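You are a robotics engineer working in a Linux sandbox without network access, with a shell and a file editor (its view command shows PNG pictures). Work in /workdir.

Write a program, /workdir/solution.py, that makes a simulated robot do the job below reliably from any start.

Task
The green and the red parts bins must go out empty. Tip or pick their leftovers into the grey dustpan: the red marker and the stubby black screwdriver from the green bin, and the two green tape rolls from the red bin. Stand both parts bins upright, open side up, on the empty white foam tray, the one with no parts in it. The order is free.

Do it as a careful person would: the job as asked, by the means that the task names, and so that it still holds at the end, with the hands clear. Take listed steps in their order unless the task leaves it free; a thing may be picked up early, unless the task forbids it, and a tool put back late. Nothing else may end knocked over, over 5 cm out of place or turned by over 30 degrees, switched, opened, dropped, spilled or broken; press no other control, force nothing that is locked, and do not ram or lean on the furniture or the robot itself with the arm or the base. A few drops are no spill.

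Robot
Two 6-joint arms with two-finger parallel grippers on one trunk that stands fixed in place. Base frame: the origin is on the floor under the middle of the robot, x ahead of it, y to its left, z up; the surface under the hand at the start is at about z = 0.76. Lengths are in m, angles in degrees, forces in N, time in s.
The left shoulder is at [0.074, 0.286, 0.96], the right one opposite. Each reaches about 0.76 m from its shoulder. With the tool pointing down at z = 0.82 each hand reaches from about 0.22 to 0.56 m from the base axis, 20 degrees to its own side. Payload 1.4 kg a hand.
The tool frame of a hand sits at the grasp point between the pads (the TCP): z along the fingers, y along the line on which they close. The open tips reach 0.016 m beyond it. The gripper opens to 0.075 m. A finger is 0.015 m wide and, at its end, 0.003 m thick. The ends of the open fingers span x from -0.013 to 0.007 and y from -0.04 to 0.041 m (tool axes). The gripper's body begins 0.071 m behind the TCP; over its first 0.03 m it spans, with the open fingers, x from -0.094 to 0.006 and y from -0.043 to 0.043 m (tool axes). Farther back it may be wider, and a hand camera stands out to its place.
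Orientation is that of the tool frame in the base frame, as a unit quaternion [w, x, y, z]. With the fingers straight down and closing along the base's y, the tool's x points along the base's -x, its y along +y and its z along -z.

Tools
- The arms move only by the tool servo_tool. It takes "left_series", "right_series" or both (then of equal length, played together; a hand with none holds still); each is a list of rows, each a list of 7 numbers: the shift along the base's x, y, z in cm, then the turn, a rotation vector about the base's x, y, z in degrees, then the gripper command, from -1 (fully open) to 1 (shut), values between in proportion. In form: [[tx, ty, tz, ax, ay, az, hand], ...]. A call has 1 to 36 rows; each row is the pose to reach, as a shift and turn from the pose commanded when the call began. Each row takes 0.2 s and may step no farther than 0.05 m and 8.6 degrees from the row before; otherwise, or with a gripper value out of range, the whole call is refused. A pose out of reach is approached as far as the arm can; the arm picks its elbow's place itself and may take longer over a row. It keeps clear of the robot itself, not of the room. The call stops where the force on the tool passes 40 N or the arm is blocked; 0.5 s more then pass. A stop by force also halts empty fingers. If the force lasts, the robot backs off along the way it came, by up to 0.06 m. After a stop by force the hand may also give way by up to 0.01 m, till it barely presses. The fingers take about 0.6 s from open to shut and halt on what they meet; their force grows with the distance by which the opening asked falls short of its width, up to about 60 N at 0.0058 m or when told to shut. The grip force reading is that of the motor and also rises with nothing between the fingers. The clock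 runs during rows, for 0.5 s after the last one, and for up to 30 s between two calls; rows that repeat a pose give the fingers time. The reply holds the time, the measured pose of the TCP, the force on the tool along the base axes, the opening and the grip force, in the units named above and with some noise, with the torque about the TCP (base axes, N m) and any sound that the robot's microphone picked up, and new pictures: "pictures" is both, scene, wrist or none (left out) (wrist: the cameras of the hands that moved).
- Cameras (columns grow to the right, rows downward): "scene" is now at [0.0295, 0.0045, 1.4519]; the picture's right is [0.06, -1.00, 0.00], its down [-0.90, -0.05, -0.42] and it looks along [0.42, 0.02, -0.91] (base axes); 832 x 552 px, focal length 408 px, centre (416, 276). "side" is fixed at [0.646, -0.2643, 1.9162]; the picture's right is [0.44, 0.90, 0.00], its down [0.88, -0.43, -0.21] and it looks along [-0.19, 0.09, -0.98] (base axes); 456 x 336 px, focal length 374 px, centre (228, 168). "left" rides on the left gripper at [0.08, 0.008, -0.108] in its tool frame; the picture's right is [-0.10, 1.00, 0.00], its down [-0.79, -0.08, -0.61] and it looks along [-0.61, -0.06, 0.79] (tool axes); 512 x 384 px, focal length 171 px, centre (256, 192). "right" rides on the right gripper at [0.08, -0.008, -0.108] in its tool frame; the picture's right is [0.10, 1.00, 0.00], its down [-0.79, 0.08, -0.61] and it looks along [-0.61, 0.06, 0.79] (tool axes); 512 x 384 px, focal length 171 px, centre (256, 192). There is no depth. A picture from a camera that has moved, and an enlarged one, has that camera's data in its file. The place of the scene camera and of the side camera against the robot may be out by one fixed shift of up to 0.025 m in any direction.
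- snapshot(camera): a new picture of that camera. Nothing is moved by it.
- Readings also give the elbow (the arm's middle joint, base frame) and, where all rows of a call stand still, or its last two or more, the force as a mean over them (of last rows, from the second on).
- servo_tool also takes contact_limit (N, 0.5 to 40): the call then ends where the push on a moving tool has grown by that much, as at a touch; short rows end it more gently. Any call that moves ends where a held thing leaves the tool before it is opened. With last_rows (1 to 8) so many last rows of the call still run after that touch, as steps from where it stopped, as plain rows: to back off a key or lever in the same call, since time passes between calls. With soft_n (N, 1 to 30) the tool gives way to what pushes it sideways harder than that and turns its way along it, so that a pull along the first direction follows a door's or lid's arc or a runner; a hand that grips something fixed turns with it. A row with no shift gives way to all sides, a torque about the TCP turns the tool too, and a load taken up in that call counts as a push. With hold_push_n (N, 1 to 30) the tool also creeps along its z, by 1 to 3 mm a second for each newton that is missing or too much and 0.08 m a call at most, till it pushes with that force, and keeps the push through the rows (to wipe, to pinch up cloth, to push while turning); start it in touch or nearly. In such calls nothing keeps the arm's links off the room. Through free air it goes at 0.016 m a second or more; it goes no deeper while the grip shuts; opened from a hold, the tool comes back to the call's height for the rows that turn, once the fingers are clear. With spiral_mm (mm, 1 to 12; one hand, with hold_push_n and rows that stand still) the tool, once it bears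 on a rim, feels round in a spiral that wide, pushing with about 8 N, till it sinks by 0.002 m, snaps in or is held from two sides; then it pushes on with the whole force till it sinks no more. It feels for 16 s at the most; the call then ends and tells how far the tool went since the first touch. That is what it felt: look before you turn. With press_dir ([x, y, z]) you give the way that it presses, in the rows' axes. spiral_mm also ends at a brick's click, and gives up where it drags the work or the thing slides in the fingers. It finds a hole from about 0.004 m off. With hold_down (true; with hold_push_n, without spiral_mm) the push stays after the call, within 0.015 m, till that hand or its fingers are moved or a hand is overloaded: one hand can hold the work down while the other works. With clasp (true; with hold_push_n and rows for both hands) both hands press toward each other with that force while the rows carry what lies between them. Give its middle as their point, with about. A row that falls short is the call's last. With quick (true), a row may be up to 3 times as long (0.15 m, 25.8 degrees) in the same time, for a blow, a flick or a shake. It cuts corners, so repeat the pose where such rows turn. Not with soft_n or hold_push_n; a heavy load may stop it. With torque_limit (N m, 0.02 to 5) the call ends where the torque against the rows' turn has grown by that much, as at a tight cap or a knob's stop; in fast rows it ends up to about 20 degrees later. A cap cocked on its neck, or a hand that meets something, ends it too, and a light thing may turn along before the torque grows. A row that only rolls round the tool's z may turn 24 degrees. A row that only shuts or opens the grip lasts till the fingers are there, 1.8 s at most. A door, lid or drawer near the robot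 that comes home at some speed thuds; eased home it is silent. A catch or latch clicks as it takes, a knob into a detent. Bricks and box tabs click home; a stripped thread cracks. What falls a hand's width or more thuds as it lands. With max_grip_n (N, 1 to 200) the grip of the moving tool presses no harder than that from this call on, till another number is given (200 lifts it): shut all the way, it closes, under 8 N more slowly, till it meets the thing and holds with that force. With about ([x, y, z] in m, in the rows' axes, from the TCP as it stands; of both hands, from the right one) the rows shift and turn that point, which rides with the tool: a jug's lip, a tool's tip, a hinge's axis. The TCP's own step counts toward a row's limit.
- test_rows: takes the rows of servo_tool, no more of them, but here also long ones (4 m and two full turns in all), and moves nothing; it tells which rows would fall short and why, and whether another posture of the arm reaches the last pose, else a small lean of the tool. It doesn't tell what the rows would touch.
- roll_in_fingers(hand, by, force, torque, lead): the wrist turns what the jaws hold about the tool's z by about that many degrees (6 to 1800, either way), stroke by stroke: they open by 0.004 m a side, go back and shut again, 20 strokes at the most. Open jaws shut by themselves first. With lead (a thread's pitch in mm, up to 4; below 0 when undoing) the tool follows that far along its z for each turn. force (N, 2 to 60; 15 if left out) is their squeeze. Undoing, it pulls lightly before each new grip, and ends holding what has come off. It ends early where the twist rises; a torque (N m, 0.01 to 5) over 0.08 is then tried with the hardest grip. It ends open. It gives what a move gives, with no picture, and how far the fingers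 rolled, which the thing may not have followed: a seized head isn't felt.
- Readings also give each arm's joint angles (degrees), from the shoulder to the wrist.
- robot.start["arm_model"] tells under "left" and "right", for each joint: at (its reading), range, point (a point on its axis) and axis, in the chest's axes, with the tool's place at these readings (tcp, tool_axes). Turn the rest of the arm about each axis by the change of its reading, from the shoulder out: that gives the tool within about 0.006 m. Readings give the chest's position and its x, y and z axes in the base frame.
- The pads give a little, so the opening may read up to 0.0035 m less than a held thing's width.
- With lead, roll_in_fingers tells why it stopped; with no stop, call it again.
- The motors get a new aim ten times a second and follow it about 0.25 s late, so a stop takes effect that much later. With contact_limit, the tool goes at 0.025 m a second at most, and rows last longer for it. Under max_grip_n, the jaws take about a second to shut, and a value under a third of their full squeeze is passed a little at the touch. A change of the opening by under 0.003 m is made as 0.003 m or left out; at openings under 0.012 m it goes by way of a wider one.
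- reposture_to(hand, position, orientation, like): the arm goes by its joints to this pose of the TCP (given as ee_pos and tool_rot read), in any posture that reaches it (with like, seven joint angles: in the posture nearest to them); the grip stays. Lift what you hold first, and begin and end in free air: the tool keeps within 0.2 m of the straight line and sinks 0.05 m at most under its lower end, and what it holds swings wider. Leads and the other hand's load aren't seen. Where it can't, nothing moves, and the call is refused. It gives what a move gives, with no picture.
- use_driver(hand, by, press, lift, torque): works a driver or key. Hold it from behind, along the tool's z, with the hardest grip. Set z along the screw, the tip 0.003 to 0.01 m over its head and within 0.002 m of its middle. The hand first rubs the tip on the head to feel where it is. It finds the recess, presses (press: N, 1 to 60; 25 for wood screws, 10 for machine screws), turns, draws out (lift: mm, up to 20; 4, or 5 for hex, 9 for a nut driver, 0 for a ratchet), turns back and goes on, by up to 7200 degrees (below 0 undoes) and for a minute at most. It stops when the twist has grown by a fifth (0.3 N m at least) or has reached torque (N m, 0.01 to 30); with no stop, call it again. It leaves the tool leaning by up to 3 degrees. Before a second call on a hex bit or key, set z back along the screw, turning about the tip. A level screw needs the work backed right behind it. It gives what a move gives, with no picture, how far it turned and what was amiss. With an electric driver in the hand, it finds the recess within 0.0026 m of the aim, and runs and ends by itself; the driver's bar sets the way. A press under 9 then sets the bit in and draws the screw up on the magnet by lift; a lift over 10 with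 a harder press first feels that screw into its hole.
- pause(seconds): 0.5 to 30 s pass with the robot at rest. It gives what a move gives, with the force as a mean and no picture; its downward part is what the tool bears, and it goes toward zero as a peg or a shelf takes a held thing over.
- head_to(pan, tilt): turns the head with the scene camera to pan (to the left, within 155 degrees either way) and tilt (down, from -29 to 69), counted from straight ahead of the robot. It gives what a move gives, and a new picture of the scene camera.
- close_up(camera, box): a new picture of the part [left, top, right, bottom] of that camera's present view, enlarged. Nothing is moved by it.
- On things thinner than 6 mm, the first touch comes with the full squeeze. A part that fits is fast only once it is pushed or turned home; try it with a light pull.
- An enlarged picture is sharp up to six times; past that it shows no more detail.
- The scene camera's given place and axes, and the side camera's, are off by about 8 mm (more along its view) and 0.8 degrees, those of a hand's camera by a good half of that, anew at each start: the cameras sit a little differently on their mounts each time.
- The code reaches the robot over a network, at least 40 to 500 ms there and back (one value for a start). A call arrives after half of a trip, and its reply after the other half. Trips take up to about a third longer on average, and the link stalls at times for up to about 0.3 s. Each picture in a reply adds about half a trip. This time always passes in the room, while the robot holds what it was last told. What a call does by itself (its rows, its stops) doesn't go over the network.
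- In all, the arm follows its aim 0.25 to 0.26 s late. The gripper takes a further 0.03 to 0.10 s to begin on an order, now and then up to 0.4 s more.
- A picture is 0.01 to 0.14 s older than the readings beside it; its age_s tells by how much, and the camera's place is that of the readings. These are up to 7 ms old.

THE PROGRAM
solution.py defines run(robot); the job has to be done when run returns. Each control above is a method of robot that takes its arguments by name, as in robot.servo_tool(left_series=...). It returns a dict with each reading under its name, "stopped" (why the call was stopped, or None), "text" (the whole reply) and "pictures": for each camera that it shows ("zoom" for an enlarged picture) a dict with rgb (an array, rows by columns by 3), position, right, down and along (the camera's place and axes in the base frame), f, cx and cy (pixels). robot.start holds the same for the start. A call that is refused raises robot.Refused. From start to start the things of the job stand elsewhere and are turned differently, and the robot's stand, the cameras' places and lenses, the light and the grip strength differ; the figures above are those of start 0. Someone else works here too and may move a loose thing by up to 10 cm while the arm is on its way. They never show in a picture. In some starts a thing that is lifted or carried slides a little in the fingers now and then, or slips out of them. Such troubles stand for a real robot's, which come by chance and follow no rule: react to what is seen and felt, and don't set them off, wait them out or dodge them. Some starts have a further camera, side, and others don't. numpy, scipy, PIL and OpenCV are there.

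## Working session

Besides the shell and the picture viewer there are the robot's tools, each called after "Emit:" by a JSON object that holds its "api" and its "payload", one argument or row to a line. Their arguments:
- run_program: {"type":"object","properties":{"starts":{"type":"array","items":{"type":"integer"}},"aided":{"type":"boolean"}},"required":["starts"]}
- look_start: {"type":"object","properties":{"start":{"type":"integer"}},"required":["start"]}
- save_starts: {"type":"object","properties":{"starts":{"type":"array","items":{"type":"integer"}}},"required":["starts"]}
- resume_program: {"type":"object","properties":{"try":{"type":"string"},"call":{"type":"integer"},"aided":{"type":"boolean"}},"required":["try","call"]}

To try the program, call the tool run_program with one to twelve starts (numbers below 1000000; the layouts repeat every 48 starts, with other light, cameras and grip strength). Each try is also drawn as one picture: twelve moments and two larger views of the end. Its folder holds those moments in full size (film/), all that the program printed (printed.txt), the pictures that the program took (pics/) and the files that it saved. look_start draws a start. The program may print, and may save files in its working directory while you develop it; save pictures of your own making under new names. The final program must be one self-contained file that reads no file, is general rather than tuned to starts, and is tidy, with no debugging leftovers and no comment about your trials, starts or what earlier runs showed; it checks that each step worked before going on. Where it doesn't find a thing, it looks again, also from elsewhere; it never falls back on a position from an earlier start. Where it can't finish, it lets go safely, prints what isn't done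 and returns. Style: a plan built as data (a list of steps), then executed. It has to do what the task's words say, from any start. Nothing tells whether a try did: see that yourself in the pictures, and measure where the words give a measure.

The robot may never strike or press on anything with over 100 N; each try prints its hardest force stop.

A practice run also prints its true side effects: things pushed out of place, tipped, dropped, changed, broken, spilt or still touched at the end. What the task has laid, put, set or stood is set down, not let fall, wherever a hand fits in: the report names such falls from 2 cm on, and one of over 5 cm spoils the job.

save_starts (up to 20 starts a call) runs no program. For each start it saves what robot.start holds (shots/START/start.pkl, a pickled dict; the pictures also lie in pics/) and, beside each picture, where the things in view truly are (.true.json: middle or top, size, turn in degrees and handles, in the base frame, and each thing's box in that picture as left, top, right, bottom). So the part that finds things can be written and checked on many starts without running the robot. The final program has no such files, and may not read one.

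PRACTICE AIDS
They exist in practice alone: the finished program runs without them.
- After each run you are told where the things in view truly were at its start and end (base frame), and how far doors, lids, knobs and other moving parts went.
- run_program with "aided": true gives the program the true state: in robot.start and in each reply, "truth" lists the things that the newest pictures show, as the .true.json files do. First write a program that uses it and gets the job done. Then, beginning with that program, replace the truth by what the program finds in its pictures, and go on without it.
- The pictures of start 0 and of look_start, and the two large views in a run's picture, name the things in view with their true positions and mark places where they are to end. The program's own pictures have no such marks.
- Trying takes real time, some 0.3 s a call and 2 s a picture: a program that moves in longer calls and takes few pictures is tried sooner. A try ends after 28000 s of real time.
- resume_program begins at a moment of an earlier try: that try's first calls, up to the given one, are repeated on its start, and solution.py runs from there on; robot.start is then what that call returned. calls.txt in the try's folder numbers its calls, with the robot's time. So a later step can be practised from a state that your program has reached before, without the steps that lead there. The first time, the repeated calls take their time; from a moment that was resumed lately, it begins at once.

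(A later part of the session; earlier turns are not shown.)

```bash
cd /workdir; mkdir -p tmp; cat > tmp/mont.py <<'E'
import pickle, numpy as np, cv2, json, sys
def load(i): return pickle.load(open(f'/workdir/shots/{i}/start.pkl','rb'))
for name,rng in (('a',range(0,12)),('b',range(12,24))):
    ims=[]
    for i in rng:
        s=load(i); im=s['pictures']['scene']['rgb'][:420].copy()
        im=cv2.resize(im,(624,315),interpolation=cv2.INTER_AREA)
        cv2.putText(im,str(i),(5,25),0,0.8,(255,255,0),2)
        ims.append(im)
    M=np.vstack([np.hstack(ims[k:k+3]) for k in range(0,12,3)])
    cv2.imwrite(f'/workdir/tmp/m_{name}.png',M[:,:,::-1])
for i in range(30):
    s=load(i)
    th={}
    print('---',i, list(s['pictures']), s['left_ee_pos'], s['right_ee_pos'], s['chest position'], s['head pan, tilt'], s['pictures']['scene']['f'], s['pictures']['left']['f'], s['pictures']['scene']['position'])
    for c in s['pictures']:
        for t in json.load(open(f'/workdir/shots/{i}/pics/000_{c}.true.json'))['things']:
            if 'centre' in t: th[(t['name'],tuple(t['centre']))]=t
    for k,t in sorted(th.items()):
        print('   ',t['name'],t['centre'],t['size'],t['yaw'],t['tilt'],t.get('handles',''))
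E
python3 tmp/mont.py
```

```text
--- 0 ['scene', 'right', 'left', 'side'] [0.2671, 0.0593, 1.0153] [0.2908, -0.2647, 1.0146] [0.0001, -0.0, 0.9602] [3.4, 65.0] 407.7 170.9 [0.0295 0.0045 1.4519]
    dustpan [0.382, 0.262, 0.792] [0.343, 0.245, 0.064] 0.0 0 [[0.264, 0.262, 0.809]]
    green parts bin [0.365, -0.153, 0.822] [0.15, 0.235, 0.125] 90.0 0 [[0.479, -0.152, 0.825]]
    insulating tape [0.35, 0.017, 0.773] [0.062, 0.062, 0.019] -88.0 0 
    insulating tape [0.45, 0.021, 0.773] [0.062, 0.062, 0.019] -88.0 0 
    marker pen [0.345, -0.153, 0.773] [0.135, 0.02, 0.018] -180.0 0 
    red reject bin [0.4, 0.019, 0.822] [0.15, 0.235, 0.125] -88.0 0 [[0.286, 0.015, 0.825]]
    side base tray [0.46, -0.47, 0.774] [0.394, 0.362, 0.028] -90.0 0 
    stubby screwdriver [0.43, -0.153, 0.78] [0.095, 0.036, 0.033] 90.0 0 [[0.43, -0.179, 0.78]]
--- 1 ['scene', 'right', 'left', 'side'] [0.2585, 0.0845, 1.0155] [0.2799, -0.1797, 1.014] [0.0, 0.0, 0.9601] [-1.0, 54.5] 338.6 170.9 [ 0.0473 -0.0017  1.4674]
    dustpan [0.482, 0.312, 0.792] [0.343, 0.245, 0.064] 0.0 0 [[0.364, 0.312, 0.809]]
    green parts bin [0.478, -0.101, 0.822] [0.15, 0.235, 0.125] 91.0 0 [[0.592, -0.098, 0.825]]
    insulating tape [0.46, 0.07, 0.773] [0.062, 0.062, 0.019] -90.0 0 
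    insulating tape [0.56, 0.07, 0.773] [0.062, 0.062, 0.019] -90.0 0 
    marker pen [0.458, -0.102, 0.773] [0.135, 0.02, 0.018] -179.0 0 
    red reject bin [0.51, 0.07, 0.822] [0.15, 0.235, 0.125] -90.0 0 [[0.396, 0.07, 0.825]]
    side base tray [0.56, -0.42, 0.774] [0.394, 0.362, 0.028] -90.0 0 
    stubby screwdriver [0.543, -0.1, 0.78] [0.095, 0.036, 0.033] 91.0 0 [[0.544, -0.125, 0.78]]
--- 2 ['scene', 'right', 'left', 'side'] [0.2573, 0.0928, 1.0148] [0.2755, -0.1884, 1.0148] [0.0, 0.0001, 0.9601] [3.0, 60.2] 319.3 170.9 [0.0379 0.0044 1.4585]
    dustpan [0.482, 0.312, 0.792] [0.343, 0.245, 0.064] 0.0 0 [[0.364, 0.312, 0.809]]
    green parts bin [0.496, -0.105, 0.822] [0.15, 0.235, 0.125] -84.0 0 [[0.382, -0.117, 0.825]]
    insulating tape [0.46, 0.07, 0.773] [0.062, 0.062, 0.019] -90.0 0 
    insulating tape [0.56, 0.07, 0.773] [0.062, 0.062, 0.019] -90.0 0 
    marker pen [0.516, -0.103, 0.773] [0.135, 0.02, 0.018] 6.0 0 
    red reject bin [0.51, 0.07, 0.822] [0.15, 0.235, 0.125] -90.0 0 [[0.396, 0.07, 0.825]]
    side base tray [0.56, -0.42, 0.774] [0.394, 0.362, 0.028] -90.0 0 
    stubby screwdriver [0.431, -0.112, 0.78] [0.095, 0.036, 0.033] -84.0 0 [[0.428, -0.086, 0.78]]
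--- 3 ['scene', 'right', 'left', 'side'] [0.2623, 0.078, 1.0151] [0.3008, -0.1533, 1.0178] [-0.0001, -0.0001, 0.9598] [3.5, 60.9] 419.5 170.9 [0.0367 0.0051 1.4576]
    dustpan [0.482, 0.312, 0.792] [0.343, 0.245, 0.064] 0.0 0 [[0.364, 0.312, 0.809]]
    green parts bin [0.51, -0.12, 0.822] [0.15, 0.235, 0.125] -90.0 0 [[0.395, -0.12, 0.825]]
    insulating tape [0.442, 0.097, 0.773] [0.062, 0.062, 0.019] 89.0 0 
    insulating tape [0.542, 0.096, 0.773] [0.062, 0.062, 0.019] 89.0 0 
    marker pen [0.53, -0.12, 0.773] [0.135, 0.02, 0.018] 0.0 0 
    red reject bin [0.492, 0.097, 0.822] [0.15, 0.235, 0.125] 89.0 0 [[0.607, 0.096, 0.825]]
    side base tray [0.56, -0.42, 0.774] [0.394, 0.362, 0.028] -90.0 0 
    stubby screwdriver [0.445, -0.12, 0.78] [0.095, 0.036, 0.033] -90.0 0 [[0.445, -0.094, 0.78]]
--- 4 ['scene', 'right', 'left', 'side'] [0.2637, 0.0583, 1.0163] [0.2911, -0.165, 1.0153] [-0.0002, 0.0001, 0.9599] [9.5, 59.1] 389.5 170.9 [0.0387 0.0142 1.4602]
    dustpan [0.432, 0.312, 0.792] [0.343, 0.245, 0.064] 0.0 0 [[0.314, 0.312, 0.809]]
    green parts bin [0.46, -0.12, 0.822] [0.15, 0.235, 0.125] -90.0 0 [[0.345, -0.12, 0.825]]
    insulating tape [0.459, 0.076, 0.773] [0.062, 0.062, 0.019] 91.0 0 
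    insulating tape [0.559, 0.077, 0.773] [0.062, 0.062, 0.019] 91.0 0 
    marker pen [0.48, -0.12, 0.773] [0.135, 0.02, 0.018] 0.0 0 
    red reject bin [0.509, 0.077, 0.822] [0.15, 0.235, 0.125] 91.0 0 [[0.624, 0.078, 0.825]]
    side base tray [0.51, -0.42, 0.774] [0.394, 0.362, 0.028] -90.0 0 
    stubby screwdriver [0.395, -0.12, 0.78] [0.095, 0.036, 0.033] -90.0 0 [[0.395, -0.094, 0.78]]
--- 5 ['scene', 'right', 'left', 'side'] [0.2625, 0.0705, 1.0155] [0.2825, -0.1759, 1.015] [0.0001, 0.0001, 0.9598] [9.4, 64.6] 311.1 170.9 [0.0294 0.0125 1.4524]
    dustpan [0.432, 0.262, 0.792] [0.343, 0.245, 0.064] 0.0 0 [[0.314, 0.262, 0.809]]
    green parts bin [0.441, -0.149, 0.822] [0.15, 0.235, 0.125] 82.0 0 [[0.554, -0.165, 0.825]]
    insulating tape [0.466, 0.043, 0.773] [0.062, 0.062, 0.019] -94.0 0 
    insulating tape [0.566, 0.036, 0.773] [0.062, 0.062, 0.019] -94.0 0 
    marker pen [0.421, -0.146, 0.773] [0.135, 0.02, 0.018] 172.0 0 
    red reject bin [0.516, 0.04, 0.822] [0.15, 0.235, 0.125] -94.0 0 [[0.402, 0.048, 0.825]]
    side base tray [0.51, -0.47, 0.774] [0.394, 0.362, 0.028] -90.0 0 
    stubby screwdriver [0.505, -0.158, 0.78] [0.095, 0.036, 0.033] 82.0 0 [[0.502, -0.184, 0.78]]
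--- 6 ['scene', 'right', 'left', 'side'] [0.3041, 0.1403, 1.015] [0.2991, -0.1429, 1.0144] [0.0, -0.0002, 0.9599] [-1.3, 60.2] 426.9 170.9 [ 0.038  -0.002   1.4585]
    dustpan [0.483, 0.362, 0.792] [0.343, 0.245, 0.064] 0.0 0 [[0.364, 0.362, 0.809]]
    green parts bin [0.51, -0.07, 0.822] [0.15, 0.235, 0.125] -90.0 0 [[0.395, -0.07, 0.825]]
    insulating tape [0.467, 0.103, 0.773] [0.062, 0.062, 0.019] -81.0 0 
    insulating tape [0.565, 0.118, 0.773] [0.062, 0.062, 0.019] -81.0 0 
    marker pen [0.53, -0.07, 0.773] [0.135, 0.02, 0.018] 0.0 0 
    red reject bin [0.516, 0.111, 0.822] [0.15, 0.235, 0.125] -81.0 0 [[0.403, 0.094, 0.825]]
    side base tray [0.56, -0.37, 0.774] [0.394, 0.362, 0.028] -90.0 0 
    stubby screwdriver [0.445, -0.07, 0.78] [0.095, 0.036, 0.033] -90.0 0 [[0.445, -0.044, 0.78]]
--- 7 ['scene', 'right', 'left', 'side'] [0.2567, 0.0863, 1.0154] [0.2927, -0.1577, 1.0149] [-0.0001, -0.0002, 0.9602] [2.3, 55.8] 391.8 170.9 [0.0451 0.0038 1.4652]
    dustpan [0.432, 0.312, 0.792] [0.343, 0.245, 0.064] 0.0 0 [[0.314, 0.312, 0.809]]
    green parts bin [0.463, -0.118, 0.822] [0.15, 0.235, 0.125] -95.0 0 [[0.349, -0.108, 0.825]]
    insulating tape [0.41, 0.07, 0.773] [0.062, 0.062, 0.019] -90.0 0 
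    insulating tape [0.51, 0.07, 0.773] [0.062, 0.062, 0.019] -90.0 0 
    marker pen [0.483, -0.12, 0.773] [0.135, 0.02, 0.018] -5.0 0 
    red reject bin [0.46, 0.07, 0.822] [0.15, 0.235, 0.125] -90.0 0 [[0.346, 0.07, 0.825]]
    side base tray [0.51, -0.42, 0.774] [0.394, 0.362, 0.028] -90.0 0 
    stubby screwdriver [0.398, -0.113, 0.78] [0.095, 0.036, 0.033] -95.0 0 [[0.4, -0.087, 0.78]]
--- 8 ['scene', 'right', 'left', 'side'] [0.2666, 0.0621, 1.0157] [0.3165, -0.2347, 1.015] [-0.0002, -0.0001, 0.9603] [-8.0, 62.6] 320.1 170.9 [ 0.0331 -0.0111  1.455 ]
    dustpan [0.482, 0.262, 0.792] [0.343, 0.245, 0.064] 0.0 0 [[0.364, 0.262, 0.809]]
    green parts bin [0.51, -0.17, 0.822] [0.15, 0.235, 0.125] -90.0 0 [[0.395, -0.17, 0.825]]
    insulating tape [0.514, 0.032, 0.773] [0.062, 0.062, 0.019] -91.0 0 
    insulating tape [0.614, 0.03, 0.773] [0.062, 0.062, 0.019] -91.0 0 
    marker pen [0.53, -0.17, 0.773] [0.135, 0.02, 0.018] 0.0 0 
    red reject bin [0.564, 0.031, 0.822] [0.15, 0.235, 0.125] -91.0 0 [[0.45, 0.033, 0.825]]
    side base tray [0.56, -0.47, 0.774] [0.394, 0.362, 0.028] -90.0 0 
    stubby screwdriver [0.445, -0.17, 0.78] [0.095, 0.036, 0.033] -90.0 0 [[0.445, -0.144, 0.78]]
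--- 9 ['scene', 'right', 'left', 'side'] [0.2663, 0.0629, 1.0151] [0.3122, -0.2399, 1.0145] [0.0003, -0.0001, 0.96] [6.6, 60.8] 384.6 170.9 [0.0364 0.0095 1.4576]
    dustpan [0.382, 0.262, 0.792] [0.343, 0.245, 0.064] 0.0 0 [[0.264, 0.262, 0.809]]
    green parts bin [0.43, -0.174, 0.822] [0.15, 0.235, 0.125] 85.0 0 [[0.544, -0.184, 0.825]]
    insulating tape [0.378, 0.039, 0.773] [0.062, 0.062, 0.019] 82.0 0 
    insulating tape [0.478, 0.025, 0.773] [0.062, 0.062, 0.019] 82.0 0 
    marker pen [0.41, -0.172, 0.773] [0.135, 0.02, 0.018] 175.0 0 
    red reject bin [0.428, 0.032, 0.822] [0.15, 0.235, 0.125] 82.0 0 [[0.541, 0.017, 0.825]]
    side base tray [0.46, -0.47, 0.774] [0.394, 0.362, 0.028] -90.0 0 
    stubby screwdriver [0.495, -0.18, 0.78] [0.095, 0.036, 0.033] 85.0 0 [[0.493, -0.205, 0.78]]
--- 10 ['scene', 'right', 'left', 'side'] [0.271, 0.0368, 1.0167] [0.2874, -0.1678, 1.0149] [0.0001, 0.0001, 0.9602] [-7.8, 58.2] 381.6 170.9 [ 0.0406 -0.0119  1.4616]
    dustpan [0.482, 0.262, 0.792] [0.343, 0.245, 0.064] 0.0 0 [[0.364, 0.262, 0.809]]
    green parts bin [0.548, -0.157, 0.822] [0.15, 0.235, 0.125] -90.0 0 [[0.433, -0.157, 0.825]]
    insulating tape [0.46, 0.02, 0.773] [0.062, 0.062, 0.019] -90.0 0 
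    insulating tape [0.56, 0.02, 0.773] [0.062, 0.062, 0.019] -90.0 0 
    marker pen [0.568, -0.157, 0.773] [0.135, 0.02, 0.018] 0.0 0 
    red reject bin [0.51, 0.02, 0.822] [0.15, 0.235, 0.125] -90.0 0 [[0.396, 0.02, 0.825]]
    stubby screwdriver [0.483, -0.157, 0.78] [0.095, 0.036, 0.033] -90.0 0 [[0.483, -0.131, 0.78]]
--- 11 ['scene', 'right', 'left', 'side'] [0.2645, 0.0592, 1.0152] [0.2906, -0.1617, 1.0148] [0.0, 0.0, 0.9601] [-7.0, 54.9] 366.9 170.9 [ 0.046  -0.0113  1.4668]
    dustpan [0.382, 0.312, 0.792] [0.343, 0.245, 0.064] 0.0 0 [[0.264, 0.312, 0.809]]
    green parts bin [0.41, -0.12, 0.822] [0.15, 0.235, 0.125] -90.0 0 [[0.295, -0.12, 0.825]]
    insulating tape [0.369, 0.089, 0.773] [0.062, 0.062, 0.019] -104.0 0 
    insulating tape [0.466, 0.065, 0.773] [0.062, 0.062, 0.019] -104.0 0 
    marker pen [0.43, -0.12, 0.773] [0.135, 0.02, 0.018] 0.0 0 
    red reject bin [0.417, 0.077, 0.822] [0.15, 0.235, 0.125] -104.0 0 [[0.306, 0.105, 0.825]]
    side base tray [0.46, -0.42, 0.774] [0.394, 0.362, 0.028] -90.0 0 
    stubby screwdriver [0.345, -0.12, 0.78] [0.095, 0.036, 0.033] -90.0 0 [[0.345, -0.094, 0.78]]
--- 12 ['scene', 'right', 'left', 'side'] [0.2684, 0.0518, 1.0156] [0.313, -0.2396, 1.015] [-0.0001, 0.0, 0.9599] [-1.2, 60.0] 340.3 170.9 [ 0.0384 -0.0018  1.4588]
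    dustpan [0.432, 0.312, 0.792] [0.343, 0.245, 0.064] 0.0 0 [[0.314, 0.312, 0.809]]
    green parts bin [0.46, -0.12, 0.822] [0.15, 0.235, 0.125] -90.0 0 [[0.345, -0.12, 0.825]]
    insulating tape [0.379, 0.061, 0.773] [0.062, 0.062, 0.019] -86.0 0 
    insulating tape [0.479, 0.067, 0.773] [0.062, 0.062, 0.019] -86.0 0 
    marker pen [0.48, -0.12, 0.773] [0.135, 0.02, 0.018] 0.0 0 
    red reject bin [0.429, 0.064, 0.822] [0.15, 0.235, 0.125] -86.0 0 [[0.315, 0.056, 0.825]]
    side base tray [0.51, -0.42, 0.774] [0.394, 0.362, 0.028] -90.0 0 
    stubby screwdriver [0.395, -0.12, 0.78] [0.095, 0.036, 0.033] -90.0 0 [[0.395, -0.094, 0.78]]
--- 13 ['scene', 'right', 'left', 'side'] [0.2532, 0.1019, 1.015] [0.2985, -0.1559, 1.018] [-0.0001, 0.0001, 0.9599] [-0.6, 62.9] 343.2 170.9 [ 3.3400e-02 -9.0000e-04  1.4546e+00]
    dustpan [0.433, 0.362, 0.792] [0.343, 0.245, 0.064] 0.0 0 [[0.314, 0.362, 0.809]]
    green parts bin [0.46, -0.07, 0.822] [0.15, 0.235, 0.125] -90.0 0 [[0.345, -0.07, 0.825]]
    insulating tape [0.481, 0.106, 0.773] [0.062, 0.062, 0.019] 101.0 0 
    insulating tape [0.579, 0.124, 0.773] [0.062, 0.062, 0.019] 101.0 0 
    marker pen [0.48, -0.07, 0.773] [0.135, 0.02, 0.018] 0.0 0 
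    red reject bin [0.53, 0.115, 0.822] [0.15, 0.235, 0.125] 101.0 0 [[0.642, 0.136, 0.825]]
    side base tray [0.51, -0.37, 0.774] [0.394, 0.362, 0.028] -90.0 0 
    stubby screwdriver [0.395, -0.07, 0.78] [0.095, 0.036, 0.033] -90.0 0 [[0.395, -0.044, 0.78]]
--- 14 ['scene', 'right', 'left', 'side'] [0.261, 0.0762, 1.0156] [0.2855, -0.171, 1.0145] [-0.0001, -0.0001, 0.96] [-5.4, 58.2] 332.9 170.9 [ 0.041  -0.0083  1.4616]
    dustpan [0.382, 0.312, 0.792] [0.343, 0.245, 0.064] 0.0 0 [[0.264, 0.312, 0.809]]
    green parts bin [0.411, -0.113, 0.822] [0.15, 0.235, 0.125] 79.0 0 [[0.523, -0.135, 0.825]]
    insulating tape [0.33, 0.085, 0.773] [0.062, 0.062, 0.019] -91.0 0 
    insulating tape [0.43, 0.083, 0.773] [0.062, 0.062, 0.019] -91.0 0 
    marker pen [0.391, -0.109, 0.773] [0.135, 0.02, 0.018] 169.0 0 
    red reject bin [0.38, 0.084, 0.822] [0.15, 0.235, 0.125] -91.0 0 [[0.266, 0.087, 0.825]]
    side base tray [0.46, -0.42, 0.774] [0.394, 0.362, 0.028] -90.0 0 
    stubby screwdriver [0.475, -0.126, 0.78] [0.095, 0.036, 0.033] 79.0 0 [[0.47, -0.151, 0.78]]
--- 15 ['scene', 'right', 'left', 'side'] [0.2508, 0.1071, 1.0151] [0.3035, -0.135, 1.0151] [0.0001, 0.0001, 0.9599] [-1.4, 55.6] 404.8 170.9 [ 0.0455 -0.0022  1.4655]
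    dustpan [0.433, 0.362, 0.792] [0.343, 0.245, 0.064] 0.0 0 [[0.314, 0.362, 0.809]]
    green parts bin [0.46, -0.07, 0.822] [0.15, 0.235, 0.125] -90.0 0 [[0.345, -0.07, 0.825]]
    insulating tape [0.489, 0.115, 0.773] [0.062, 0.062, 0.019] 92.0 0 
    insulating tape [0.589, 0.117, 0.773] [0.062, 0.062, 0.019] 92.0 0 
    marker pen [0.48, -0.07, 0.773] [0.135, 0.02, 0.018] 0.0 0 
    red reject bin [0.539, 0.116, 0.822] [0.15, 0.235, 0.125] 92.0 0 [[0.653, 0.119, 0.825]]
    side base tray [0.51, -0.37, 0.774] [0.394, 0.362, 0.028] -90.0 0 
    stubby screwdriver [0.395, -0.07, 0.78] [0.095, 0.036, 0.033] -90.0 0 [[0.395, -0.044, 0.78]]
--- 16 ['scene', 'right', 'left', 'side'] [0.2602, 0.085, 1.0151] [0.3225, -0.2266, 1.015] [0.0001, -0.0, 0.9599] [2.4, 61.8] 424.8 170.9 [0.0352 0.0034 1.4562]
    dustpan [0.432, 0.312, 0.792] [0.343, 0.245, 0.064] 0.0 0 [[0.314, 0.312, 0.809]]
    green parts bin [0.483, -0.117, 0.822] [0.15, 0.235, 0.125] -91.0 0 [[0.369, -0.114, 0.825]]
    insulating tape [0.41, 0.07, 0.773] [0.062, 0.062, 0.019] -90.0 0 
    insulating tape [0.51, 0.07, 0.773] [0.062, 0.062, 0.019] -90.0 0 
    marker pen [0.503, -0.118, 0.773] [0.135, 0.02, 0.018] -1.0 0 
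    red reject bin [0.46, 0.07, 0.822] [0.15, 0.235, 0.125] -90.0 0 [[0.346, 0.07, 0.825]]
    side base tray [0.51, -0.42, 0.774] [0.394, 0.362, 0.028] -90.0 0 
    stubby screwdriver [0.418, -0.115, 0.78] [0.095, 0.036, 0.033] -91.0 0 [[0.419, -0.09, 0.78]]
--- 17 ['scene', 'right', 'left', 'side'] [0.2567, 0.0878, 1.0154] [0.286, -0.1725, 1.0142] [-0.0, -0.0, 0.9599] [1.6, 68.4] 310.6 170.9 [0.0235 0.0019 1.4475]
    dustpan [0.432, 0.312, 0.792] [0.343, 0.245, 0.064] 0.0 0 [[0.314, 0.312, 0.809]]
    green parts bin [0.46, -0.12, 0.822] [0.15, 0.235, 0.125] -90.0 0 [[0.345, -0.12, 0.825]]
    insulating tape [0.379, 0.083, 0.773] [0.062, 0.062, 0.019] 78.0 0 
    insulating tape [0.477, 0.063, 0.773] [0.062, 0.062, 0.019] 78.0 0 
    marker pen [0.48, -0.12, 0.773] [0.135, 0.02, 0.018] 0.0 0 
    red reject bin [0.428, 0.073, 0.822] [0.15, 0.235, 0.125] 78.0 0 [[0.54, 0.05, 0.825]]
    side base tray [0.51, -0.42, 0.774] [0.394, 0.362, 0.028] -90.0 0 
    stubby screwdriver [0.395, -0.12, 0.78] [0.095, 0.036, 0.033] -90.0 0 [[0.395, -0.094, 0.78]]
--- 18 ['scene', 'right', 'left', 'side'] [0.2567, 0.0953, 1.0147] [0.2554, -0.4677, 1.0133] [0.0001, -0.0002, 0.96] [3.5, 62.4] 366.4 170.9 [0.0342 0.0049 1.4555]
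    dustpan [0.482, 0.363, 0.792] [0.343, 0.245, 0.064] 0.0 0 [[0.364, 0.363, 0.809]]
    green parts bin [0.51, -0.07, 0.822] [0.15, 0.235, 0.125] -90.0 0 [[0.395, -0.07, 0.825]]
    insulating tape [0.524, 0.125, 0.773] [0.062, 0.062, 0.019] -101.0 0 
    insulating tape [0.622, 0.105, 0.773] [0.062, 0.062, 0.019] -101.0 0 
    marker pen [0.53, -0.07, 0.773] [0.135, 0.02, 0.018] 0.0 0 
    red reject bin [0.573, 0.115, 0.822] [0.15, 0.235, 0.125] -101.0 0 [[0.461, 0.138, 0.825]]
    side base tray [0.56, -0.37, 0.774] [0.394, 0.362, 0.028] -90.0 0 
    stubby screwdriver [0.445, -0.07, 0.78] [0.095, 0.036, 0.033] -90.0 0 [[0.445, -0.044, 0.78]]
--- 19 ['scene', 'right', 'left', 'side'] [0.2587, 0.0904, 1.0148] [0.2574, -0.0935, 1.0149] [-0.0, -0.0001, 0.9603] [0.1, 62.0] 427.7 170.9 [3.500e-02 2.000e-04 1.456e+00]
    dustpan [0.383, 0.362, 0.792] [0.343, 0.245, 0.064] 0.0 0 [[0.264, 0.362, 0.809]]
    green parts bin [0.41, -0.07, 0.822] [0.15, 0.235, 0.125] -90.0 0 [[0.295, -0.07, 0.825]]
    insulating tape [0.34, 0.123, 0.773] [0.062, 0.062, 0.019] -80.0 0 
    insulating tape [0.438, 0.141, 0.773] [0.062, 0.062, 0.019] -80.0 0 
    marker pen [0.43, -0.07, 0.773] [0.135, 0.02, 0.018] 0.0 0 
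    red reject bin [0.389, 0.132, 0.822] [0.15, 0.235, 0.125] -80.0 0 [[0.276, 0.111, 0.825]]
    side base tray [0.46, -0.37, 0.774] [0.394, 0.362, 0.028] -90.0 0 
    stubby screwdriver [0.345, -0.07, 0.78] [0.095, 0.036, 0.033] -90.0 0 [[0.345, -0.044, 0.78]]
--- 20 ['scene', 'right', 'left', 'side'] [0.2618, 0.0731, 1.0162] [0.2888, -0.1665, 1.0146] [-0.0002, 0.0001, 0.96] [12.4, 57.8] 394.3 170.9 [0.0399 0.0189 1.4621]
    dustpan [0.432, 0.312, 0.792] [0.343, 0.245, 0.064] 0.0 0 [[0.314, 0.312, 0.809]]
    green parts bin [0.443, -0.11, 0.822] [0.15, 0.235, 0.125] -88.0 0 [[0.329, -0.114, 0.825]]
    insulating tape [0.43, 0.07, 0.773] [0.062, 0.062, 0.019] 93.0 0 
    insulating tape [0.53, 0.074, 0.773] [0.062, 0.062, 0.019] 93.0 0 
    marker pen [0.463, -0.109, 0.773] [0.135, 0.02, 0.018] 2.0 0 
    red reject bin [0.48, 0.072, 0.822] [0.15, 0.235, 0.125] 93.0 0 [[0.594, 0.077, 0.825]]
    side base tray [0.51, -0.42, 0.774] [0.394, 0.362, 0.028] -90.0 0 
    stubby screwdriver [0.378, -0.112, 0.78] [0.095, 0.036, 0.033] -88.0 0 [[0.377, -0.086, 0.78]]
--- 21 ['scene', 'right', 'left', 'side'] [0.2586, 0.0834, 1.0153] [0.299, -0.1474, 1.0145] [0.0002, 0.0001, 0.9601] [-3.6, 67.0] 346.6 170.9 [ 0.0259 -0.0046  1.4493]
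    dustpan [0.383, 0.362, 0.792] [0.343, 0.245, 0.064] 0.0 0 [[0.264, 0.362, 0.809]]
    green parts bin [0.41, -0.07, 0.822] [0.15, 0.235, 0.125] -90.0 0 [[0.295, -0.07, 0.825]]
    insulating tape [0.329, 0.112, 0.773] [0.062, 0.062, 0.019] 84.0 0 
    insulating tape [0.429, 0.101, 0.773] [0.062, 0.062, 0.019] 84.0 0 
    marker pen [0.43, -0.07, 0.773] [0.135, 0.02, 0.018] 0.0 0 
    red reject bin [0.379, 0.107, 0.822] [0.15, 0.235, 0.125] 84.0 0 [[0.493, 0.094, 0.825]]
    side base tray [0.46, -0.37, 0.774] [0.394, 0.362, 0.028] -90.0 0 
    stubby screwdriver [0.345, -0.07, 0.78] [0.095, 0.036, 0.033] -90.0 0 [[0.345, -0.044, 0.78]]
--- 22 ['scene', 'right', 'left', 'side'] [0.2686, 0.0517, 1.0153] [0.2869, -0.1708, 1.0152] [-0.0001, 0.0002, 0.96] [2.9, 52.4] 335.9 170.9 [0.0503 0.0048 1.4709]
    dustpan [0.432, 0.262, 0.792] [0.343, 0.245, 0.064] 0.0 0 [[0.314, 0.262, 0.809]]
    green parts bin [0.414, -0.156, 0.822] [0.15, 0.235, 0.125] -92.0 0 [[0.3, -0.151, 0.825]]
    insulating tape [0.454, 0.037, 0.773] [0.062, 0.062, 0.019] -99.0 0 
    insulating tape [0.552, 0.021, 0.773] [0.062, 0.062, 0.019] -99.0 0 
    marker pen [0.434, -0.157, 0.773] [0.135, 0.02, 0.018] -2.0 0 
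    red reject bin [0.503, 0.029, 0.822] [0.15, 0.235, 0.125] -99.0 0 [[0.39, 0.047, 0.825]]
    side base tray [0.51, -0.47, 0.774] [0.394, 0.362, 0.028] -90.0 0 
    stubby screwdriver [0.349, -0.153, 0.78] [0.095, 0.036, 0.033] -92.0 0 [[0.35, -0.128, 0.78]]
--- 23 ['scene', 'right', 'left', 'side'] [0.2673, 0.0589, 1.0158] [0.276, -0.1877, 1.0147] [-0.0001, 0.0, 0.9599] [-4.2, 51.4] 384.4 170.9 [ 0.0516 -0.0072  1.4726]
    dustpan [0.482, 0.262, 0.792] [0.343, 0.245, 0.064] 0.0 0 [[0.364, 0.262, 0.809]]
    green parts bin [0.51, -0.17, 0.822] [0.15, 0.235, 0.125] -90.0 0 [[0.395, -0.17, 0.825]]
    insulating tape [0.497, 0.004, 0.773] [0.062, 0.062, 0.019] -82.0 0 
    insulating tape [0.595, 0.018, 0.773] [0.062, 0.062, 0.019] -82.0 0 
    marker pen [0.53, -0.17, 0.773] [0.135, 0.02, 0.018] 0.0 0 
    red reject bin [0.546, 0.011, 0.822] [0.15, 0.235, 0.125] -82.0 0 [[0.433, -0.006, 0.825]]
    stubby screwdriver [0.445, -0.17, 0.78] [0.095, 0.036, 0.033] -90.0 0 [[0.445, -0.144, 0.78]]
--- 24 ['scene', 'right', 'left', 'side'] [0.3, 0.1444, 1.0157] [0.297, -0.1502, 1.0146] [-0.0001, -0.0, 0.9599] [-3.4, 54.9] 313.3 170.9 [ 0.0465 -0.0055  1.4668]
    dustpan [0.433, 0.362, 0.792] [0.343, 0.245, 0.064] 0.0 0 [[0.314, 0.362, 0.809]]
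    green parts bin [0.491, -0.068, 0.822] [0.15, 0.235, 0.125] 87.0 0 [[0.605, -0.075, 0.825]]
    insulating tape [0.404, 0.129, 0.773] [0.062, 0.062, 0.019] 91.0 0 
    insulating tape [0.504, 0.131, 0.773] [0.062, 0.062, 0.019] 91.0 0 
    marker pen [0.471, -0.067, 0.773] [0.135, 0.02, 0.018] 177.0 0 
    red reject bin [0.454, 0.13, 0.822] [0.15, 0.235, 0.125] 91.0 0 [[0.568, 0.132, 0.825]]
    side base tray [0.51, -0.37, 0.774] [0.394, 0.362, 0.028] -90.0 0 
    stubby screwdriver [0.556, -0.072, 0.78] [0.095, 0.036, 0.033] 87.0 0 [[0.554, -0.098, 0.78]]
--- 25 ['scene', 'right', 'left', 'side'] [0.2582, 0.0923, 1.0146] [0.2999, -0.1452, 1.0152] [-0.0002, 0.0001, 0.96] [-1.6, 57.9] 385.4 170.9 [ 0.0419 -0.0024  1.4621]
    dustpan [0.383, 0.362, 0.792] [0.343, 0.245, 0.064] 0.0 0 [[0.264, 0.362, 0.809]]
    green parts bin [0.41, -0.07, 0.822] [0.15, 0.235, 0.125] -90.0 0 [[0.295, -0.07, 0.825]]
    insulating tape [0.38, 0.141, 0.773] [0.062, 0.062, 0.019] -100.0 0 
    insulating tape [0.478, 0.123, 0.773] [0.062, 0.062, 0.019] -100.0 0 
    marker pen [0.43, -0.07, 0.773] [0.135, 0.02, 0.018] 0.0 0 
    red reject bin [0.429, 0.132, 0.822] [0.15, 0.235, 0.125] -100.0 0 [[0.316, 0.153, 0.825]]
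    side base tray [0.46, -0.37, 0.774] [0.394, 0.362, 0.028] -90.0 0 
    stubby screwdriver [0.345, -0.07, 0.78] [0.095, 0.036, 0.033] -90.0 0 [[0.345, -0.044, 0.78]]
--- 26 ['scene', 'right', 'left', 'side'] [0.2683, 0.0533, 1.0157] [0.2975, -0.1576, 1.018] [0.0, -0.0001, 0.9601] [3.2, 62.6] 410.4 170.9 [0.0339 0.0045 1.4552]
    dustpan [0.432, 0.312, 0.792] [0.343, 0.245, 0.064] 0.0 0 [[0.314, 0.312, 0.809]]
    green parts bin [0.46, -0.12, 0.822] [0.15, 0.235, 0.125] -90.0 0 [[0.345, -0.12, 0.825]]
    insulating tape [0.474, 0.093, 0.773] [0.062, 0.062, 0.019] 87.0 0 
    insulating tape [0.574, 0.087, 0.773] [0.062, 0.062, 0.019] 87.0 0 
    marker pen [0.48, -0.12, 0.773] [0.135, 0.02, 0.018] 0.0 0 
    red reject bin [0.524, 0.09, 0.822] [0.15, 0.235, 0.125] 87.0 0 [[0.638, 0.084, 0.825]]
    side base tray [0.51, -0.42, 0.774] [0.394, 0.362, 0.028] -90.0 0 
    stubby screwdriver [0.395, -0.12, 0.78] [0.095, 0.036, 0.033] -90.0 0 [[0.395, -0.094, 0.78]]
--- 27 ['scene', 'right', 'left', 'side'] [0.2635, 0.0671, 1.0162] [0.2802, -0.1798, 1.0145] [0.0002, 0.0001, 0.96] [-3.3, 54.3] 320.7 170.9 [ 0.0473 -0.0054  1.4677]
    dustpan [0.382, 0.312, 0.792] [0.343, 0.245, 0.064] 0.0 0 [[0.264, 0.312, 0.809]]
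    green parts bin [0.41, -0.12, 0.822] [0.15, 0.235, 0.125] -90.0 0 [[0.295, -0.12, 0.825]]
    insulating tape [0.4, 0.061, 0.773] [0.062, 0.062, 0.019] 104.0 0 
    insulating tape [0.498, 0.085, 0.773] [0.062, 0.062, 0.019] 104.0 0 
    marker pen [0.43, -0.12, 0.773] [0.135, 0.02, 0.018] 0.0 0 
    red reject bin [0.449, 0.073, 0.822] [0.15, 0.235, 0.125] 104.0 0 [[0.56, 0.1, 0.825]]
    side base tray [0.46, -0.42, 0.774] [0.394, 0.362, 0.028] -90.0 0 
    stubby screwdriver [0.345, -0.12, 0.78] [0.095, 0.036, 0.033] -90.0 0 [[0.345, -0.094, 0.78]]
--- 28 ['scene', 'right', 'left', 'side'] [0.2536, 0.1039, 1.0149] [0.2899, -0.1634, 1.0146] [0.0, -0.0, 0.96] [-1.1, 58.1] 423.4 170.9 [ 0.0414 -0.0017  1.4617]
    dustpan [0.383, 0.362, 0.792] [0.343, 0.245, 0.064] 0.0 0 [[0.264, 0.362, 0.809]]
    green parts bin [0.41, -0.07, 0.822] [0.15, 0.235, 0.125] -90.0 0 [[0.295, -0.07, 0.825]]
    insulating tape [0.393, 0.135, 0.773] [0.062, 0.062, 0.019] 76.0 0 
    insulating tape [0.489, 0.111, 0.773] [0.062, 0.062, 0.019] 76.0 0 
    marker pen [0.43, -0.07, 0.773] [0.135, 0.02, 0.018] 0.0 0 
    red reject bin [0.441, 0.123, 0.822] [0.15, 0.235, 0.125] 76.0 0 [[0.552, 0.095, 0.825]]
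    side base tray [0.46, -0.37, 0.774] [0.394, 0.362, 0.028] -90.0 0 
    stubby screwdriver [0.345, -0.07, 0.78] [0.095, 0.036, 0.033] -90.0 0 [[0.345, -0.044, 0.78]]
--- 29 ['scene', 'right', 'left', 'side'] [0.2694, 0.0576, 1.0166] [0.317, -0.2346, 1.015] [-0.0, 0.0001, 0.96] [-4.5, 67.1] 375.0 170.9 [ 0.0256 -0.0057  1.4492]
    dustpan [0.382, 0.262, 0.792] [0.343, 0.245, 0.064] 0.0 0 [[0.264, 0.262, 0.809]]
    green parts bin [0.359, -0.16, 0.822] [0.15, 0.235, 0.125] 82.0 0 [[0.472, -0.175, 0.825]]
    insulating tape [0.397, 0.035, 0.773] [0.062, 0.062, 0.019] 90.0 0 
    insulating tape [0.497, 0.035, 0.773] [0.062, 0.062, 0.019] 90.0 0 
    marker pen [0.339, -0.157, 0.773] [0.135, 0.02, 0.018] 172.0 0 
    red reject bin [0.447, 0.035, 0.822] [0.15, 0.235, 0.125] 90.0 0 [[0.562, 0.035, 0.825]]
    side base tray [0.46, -0.47, 0.774] [0.394, 0.362, 0.028] -90.0 0 
    stubby screwdriver [0.423, -0.169, 0.78] [0.095, 0.036, 0.033] 82.0 0 [[0.42, -0.195, 0.78]]
```

View /workdir/tmp/m_a.png

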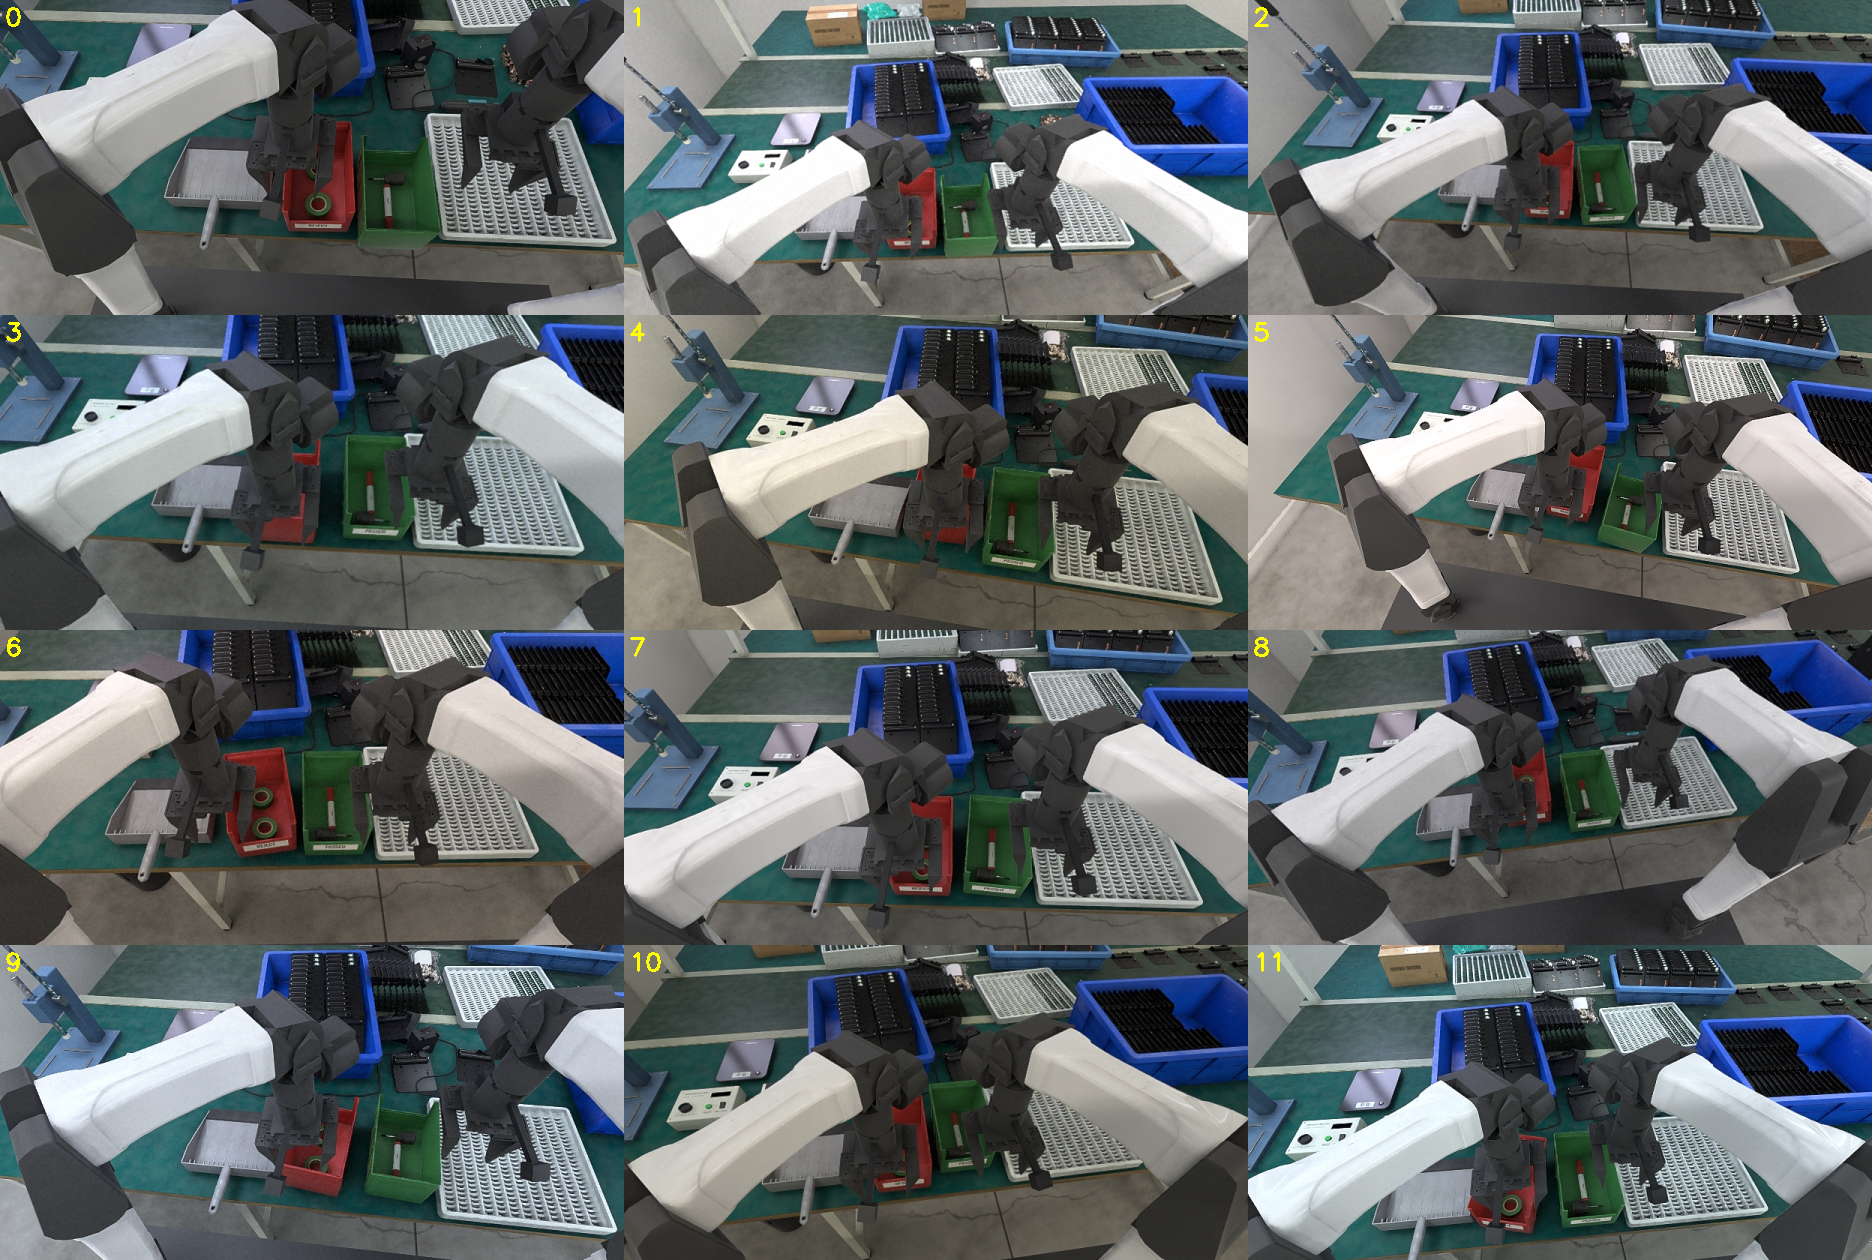

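View /workdir/tmp/m_b.png

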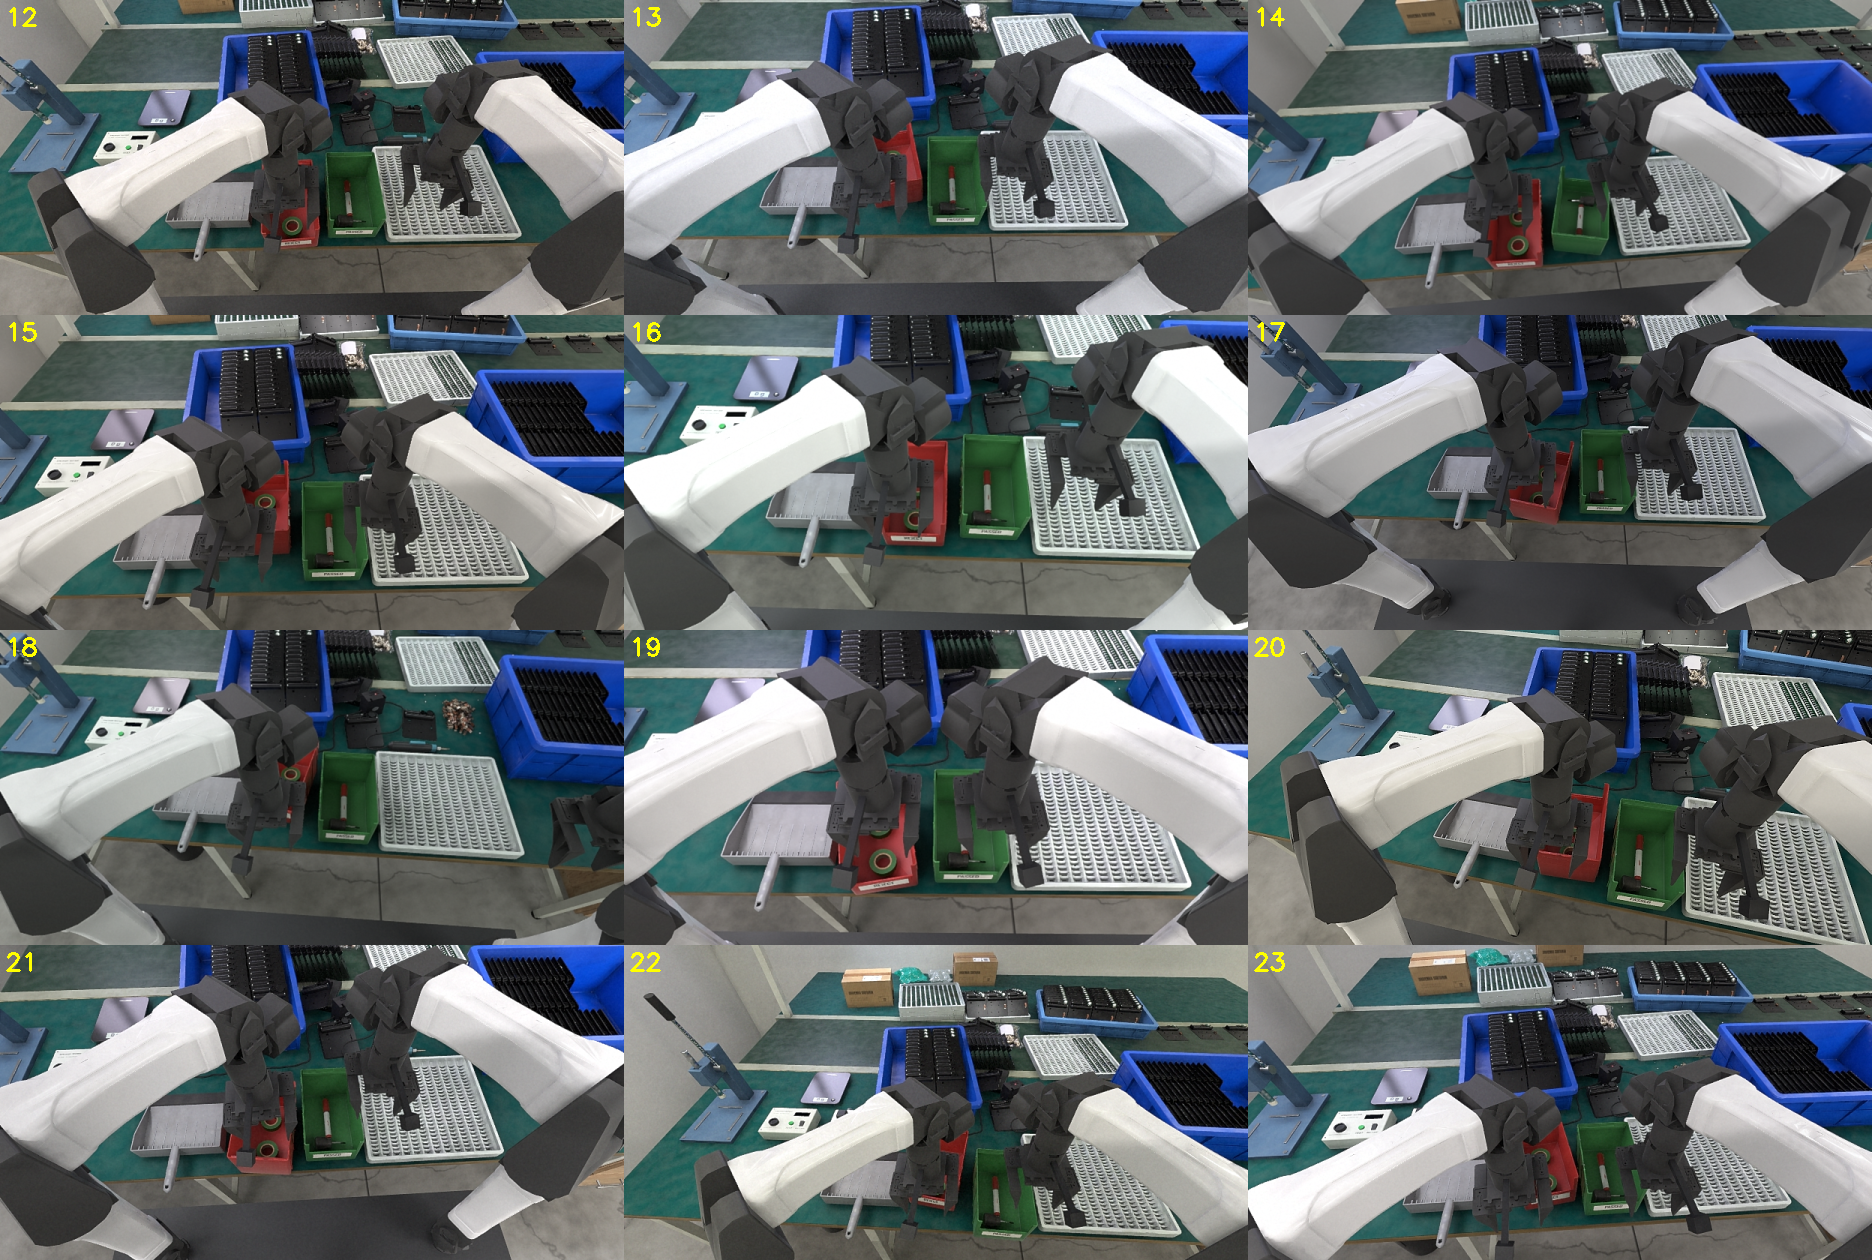

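```bash
cd /workdir
cat > tmp/lib0.py <<'E'
import numpy as np, pickle
from scipy.spatial.transform import Rotation as Rot
def q2R(q): return Rot.from_quat([q[1],q[2],q[3],q[0]]).as_matrix()
DOWN=np.array([[-1,0,0],[0,1,0],[0,0,-1.]])
def rot(axis,deg): return Rot.from_rotvec(np.radians(deg)*np.array(axis,float)).as_matrix()
class R:
    def __init__(s,robot):
        s.r=robot; s.last=robot.start; s.g={'left':-1,'right':-1}; s.log=[]
    def pose(s,h): return np.array(s.last[h+'_ee_pos']),q2R(s.last[h+'_tool_rot'])
    def rows(s,h,p,Rm,n=None):
        p0,R0=s.pose(h); d=np.array(p)-p0; w=Rot.from_matrix(Rm@R0.T).as_rotvec(degrees=True)
        m=int(max(1,np.ceil(np.linalg.norm(d)/0.04),np.ceil(np.linalg.norm(w)/8)))
        if n is None: return m
        return [[*(d*100*k/n),*(w*k/n),s.g[h]] for k in range(1,n+1)]
    def go(s,pictures='none',kw={},**t):
        n=max(s.rows(h,*v) for h,v in t.items())
        s.last=s.r.servo_tool(**{h+'_series':s.rows(h,*v,n) for h,v in t.items()},pictures=pictures,**kw)
        s.log.append(s.last)
        for h,v in t.items():
            p,Rm=s.pose(h)
            print(h,'err mm',np.round((p-v[0])*1000,1),'deg',np.round(Rot.from_matrix(Rm@v[1].T).as_rotvec(degrees=True),1),s.last[h+'_joint angles'],s.last[h+'_contact_force'],s.last['stopped'])
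        return s.last
    def keep(s,x):
        s.log.append(x); return x
    def save(s): pickle.dump(s.log,open('log.pkl','wb'))
E
cat tmp/lib0.py > solution.py; cat >> solution.py <<'E'
def run(robot):
    r=R(robot)
    r.go(left=([0.25,0.50,1.05],rot([0,0,1],40)@DOWN),right=([0.25,-0.55,1.05],rot([0,0,1],-40)@DOWN),pictures='both')
    print(r.last['text'])
    x=r.keep(robot.head_to(pan=0,tilt=58)); print(x['text']); print(x.keys()); print(x.get('truth'))
    p=x['pictures']['scene']
    def px(P):
        d=np.array(P)-p['position']; return np.array([d@p['right'],d@p['down']])/(d@p['along'])*p['f']+[p['cx'],p['cy']]
    for t in x['truth'] if isinstance(x['truth'],list) else x['truth']['things']:
        if t['name'] in('dustpan','green parts bin','red reject bin','side base tray') and 'box' in t:
            b=t['box']
            z=r.keep(robot.close_up(camera='scene',box=[max(0,b[0]-10),max(0,b[1]-10),min(832,b[2]+10),min(552,b[3]+10)]))
            print(z['text']); print({k:(v if k!='rgb' else v.shape) for k,v in z['pictures']['zoom'].items()})
    r.save()
E
```

```text
(no output)
```

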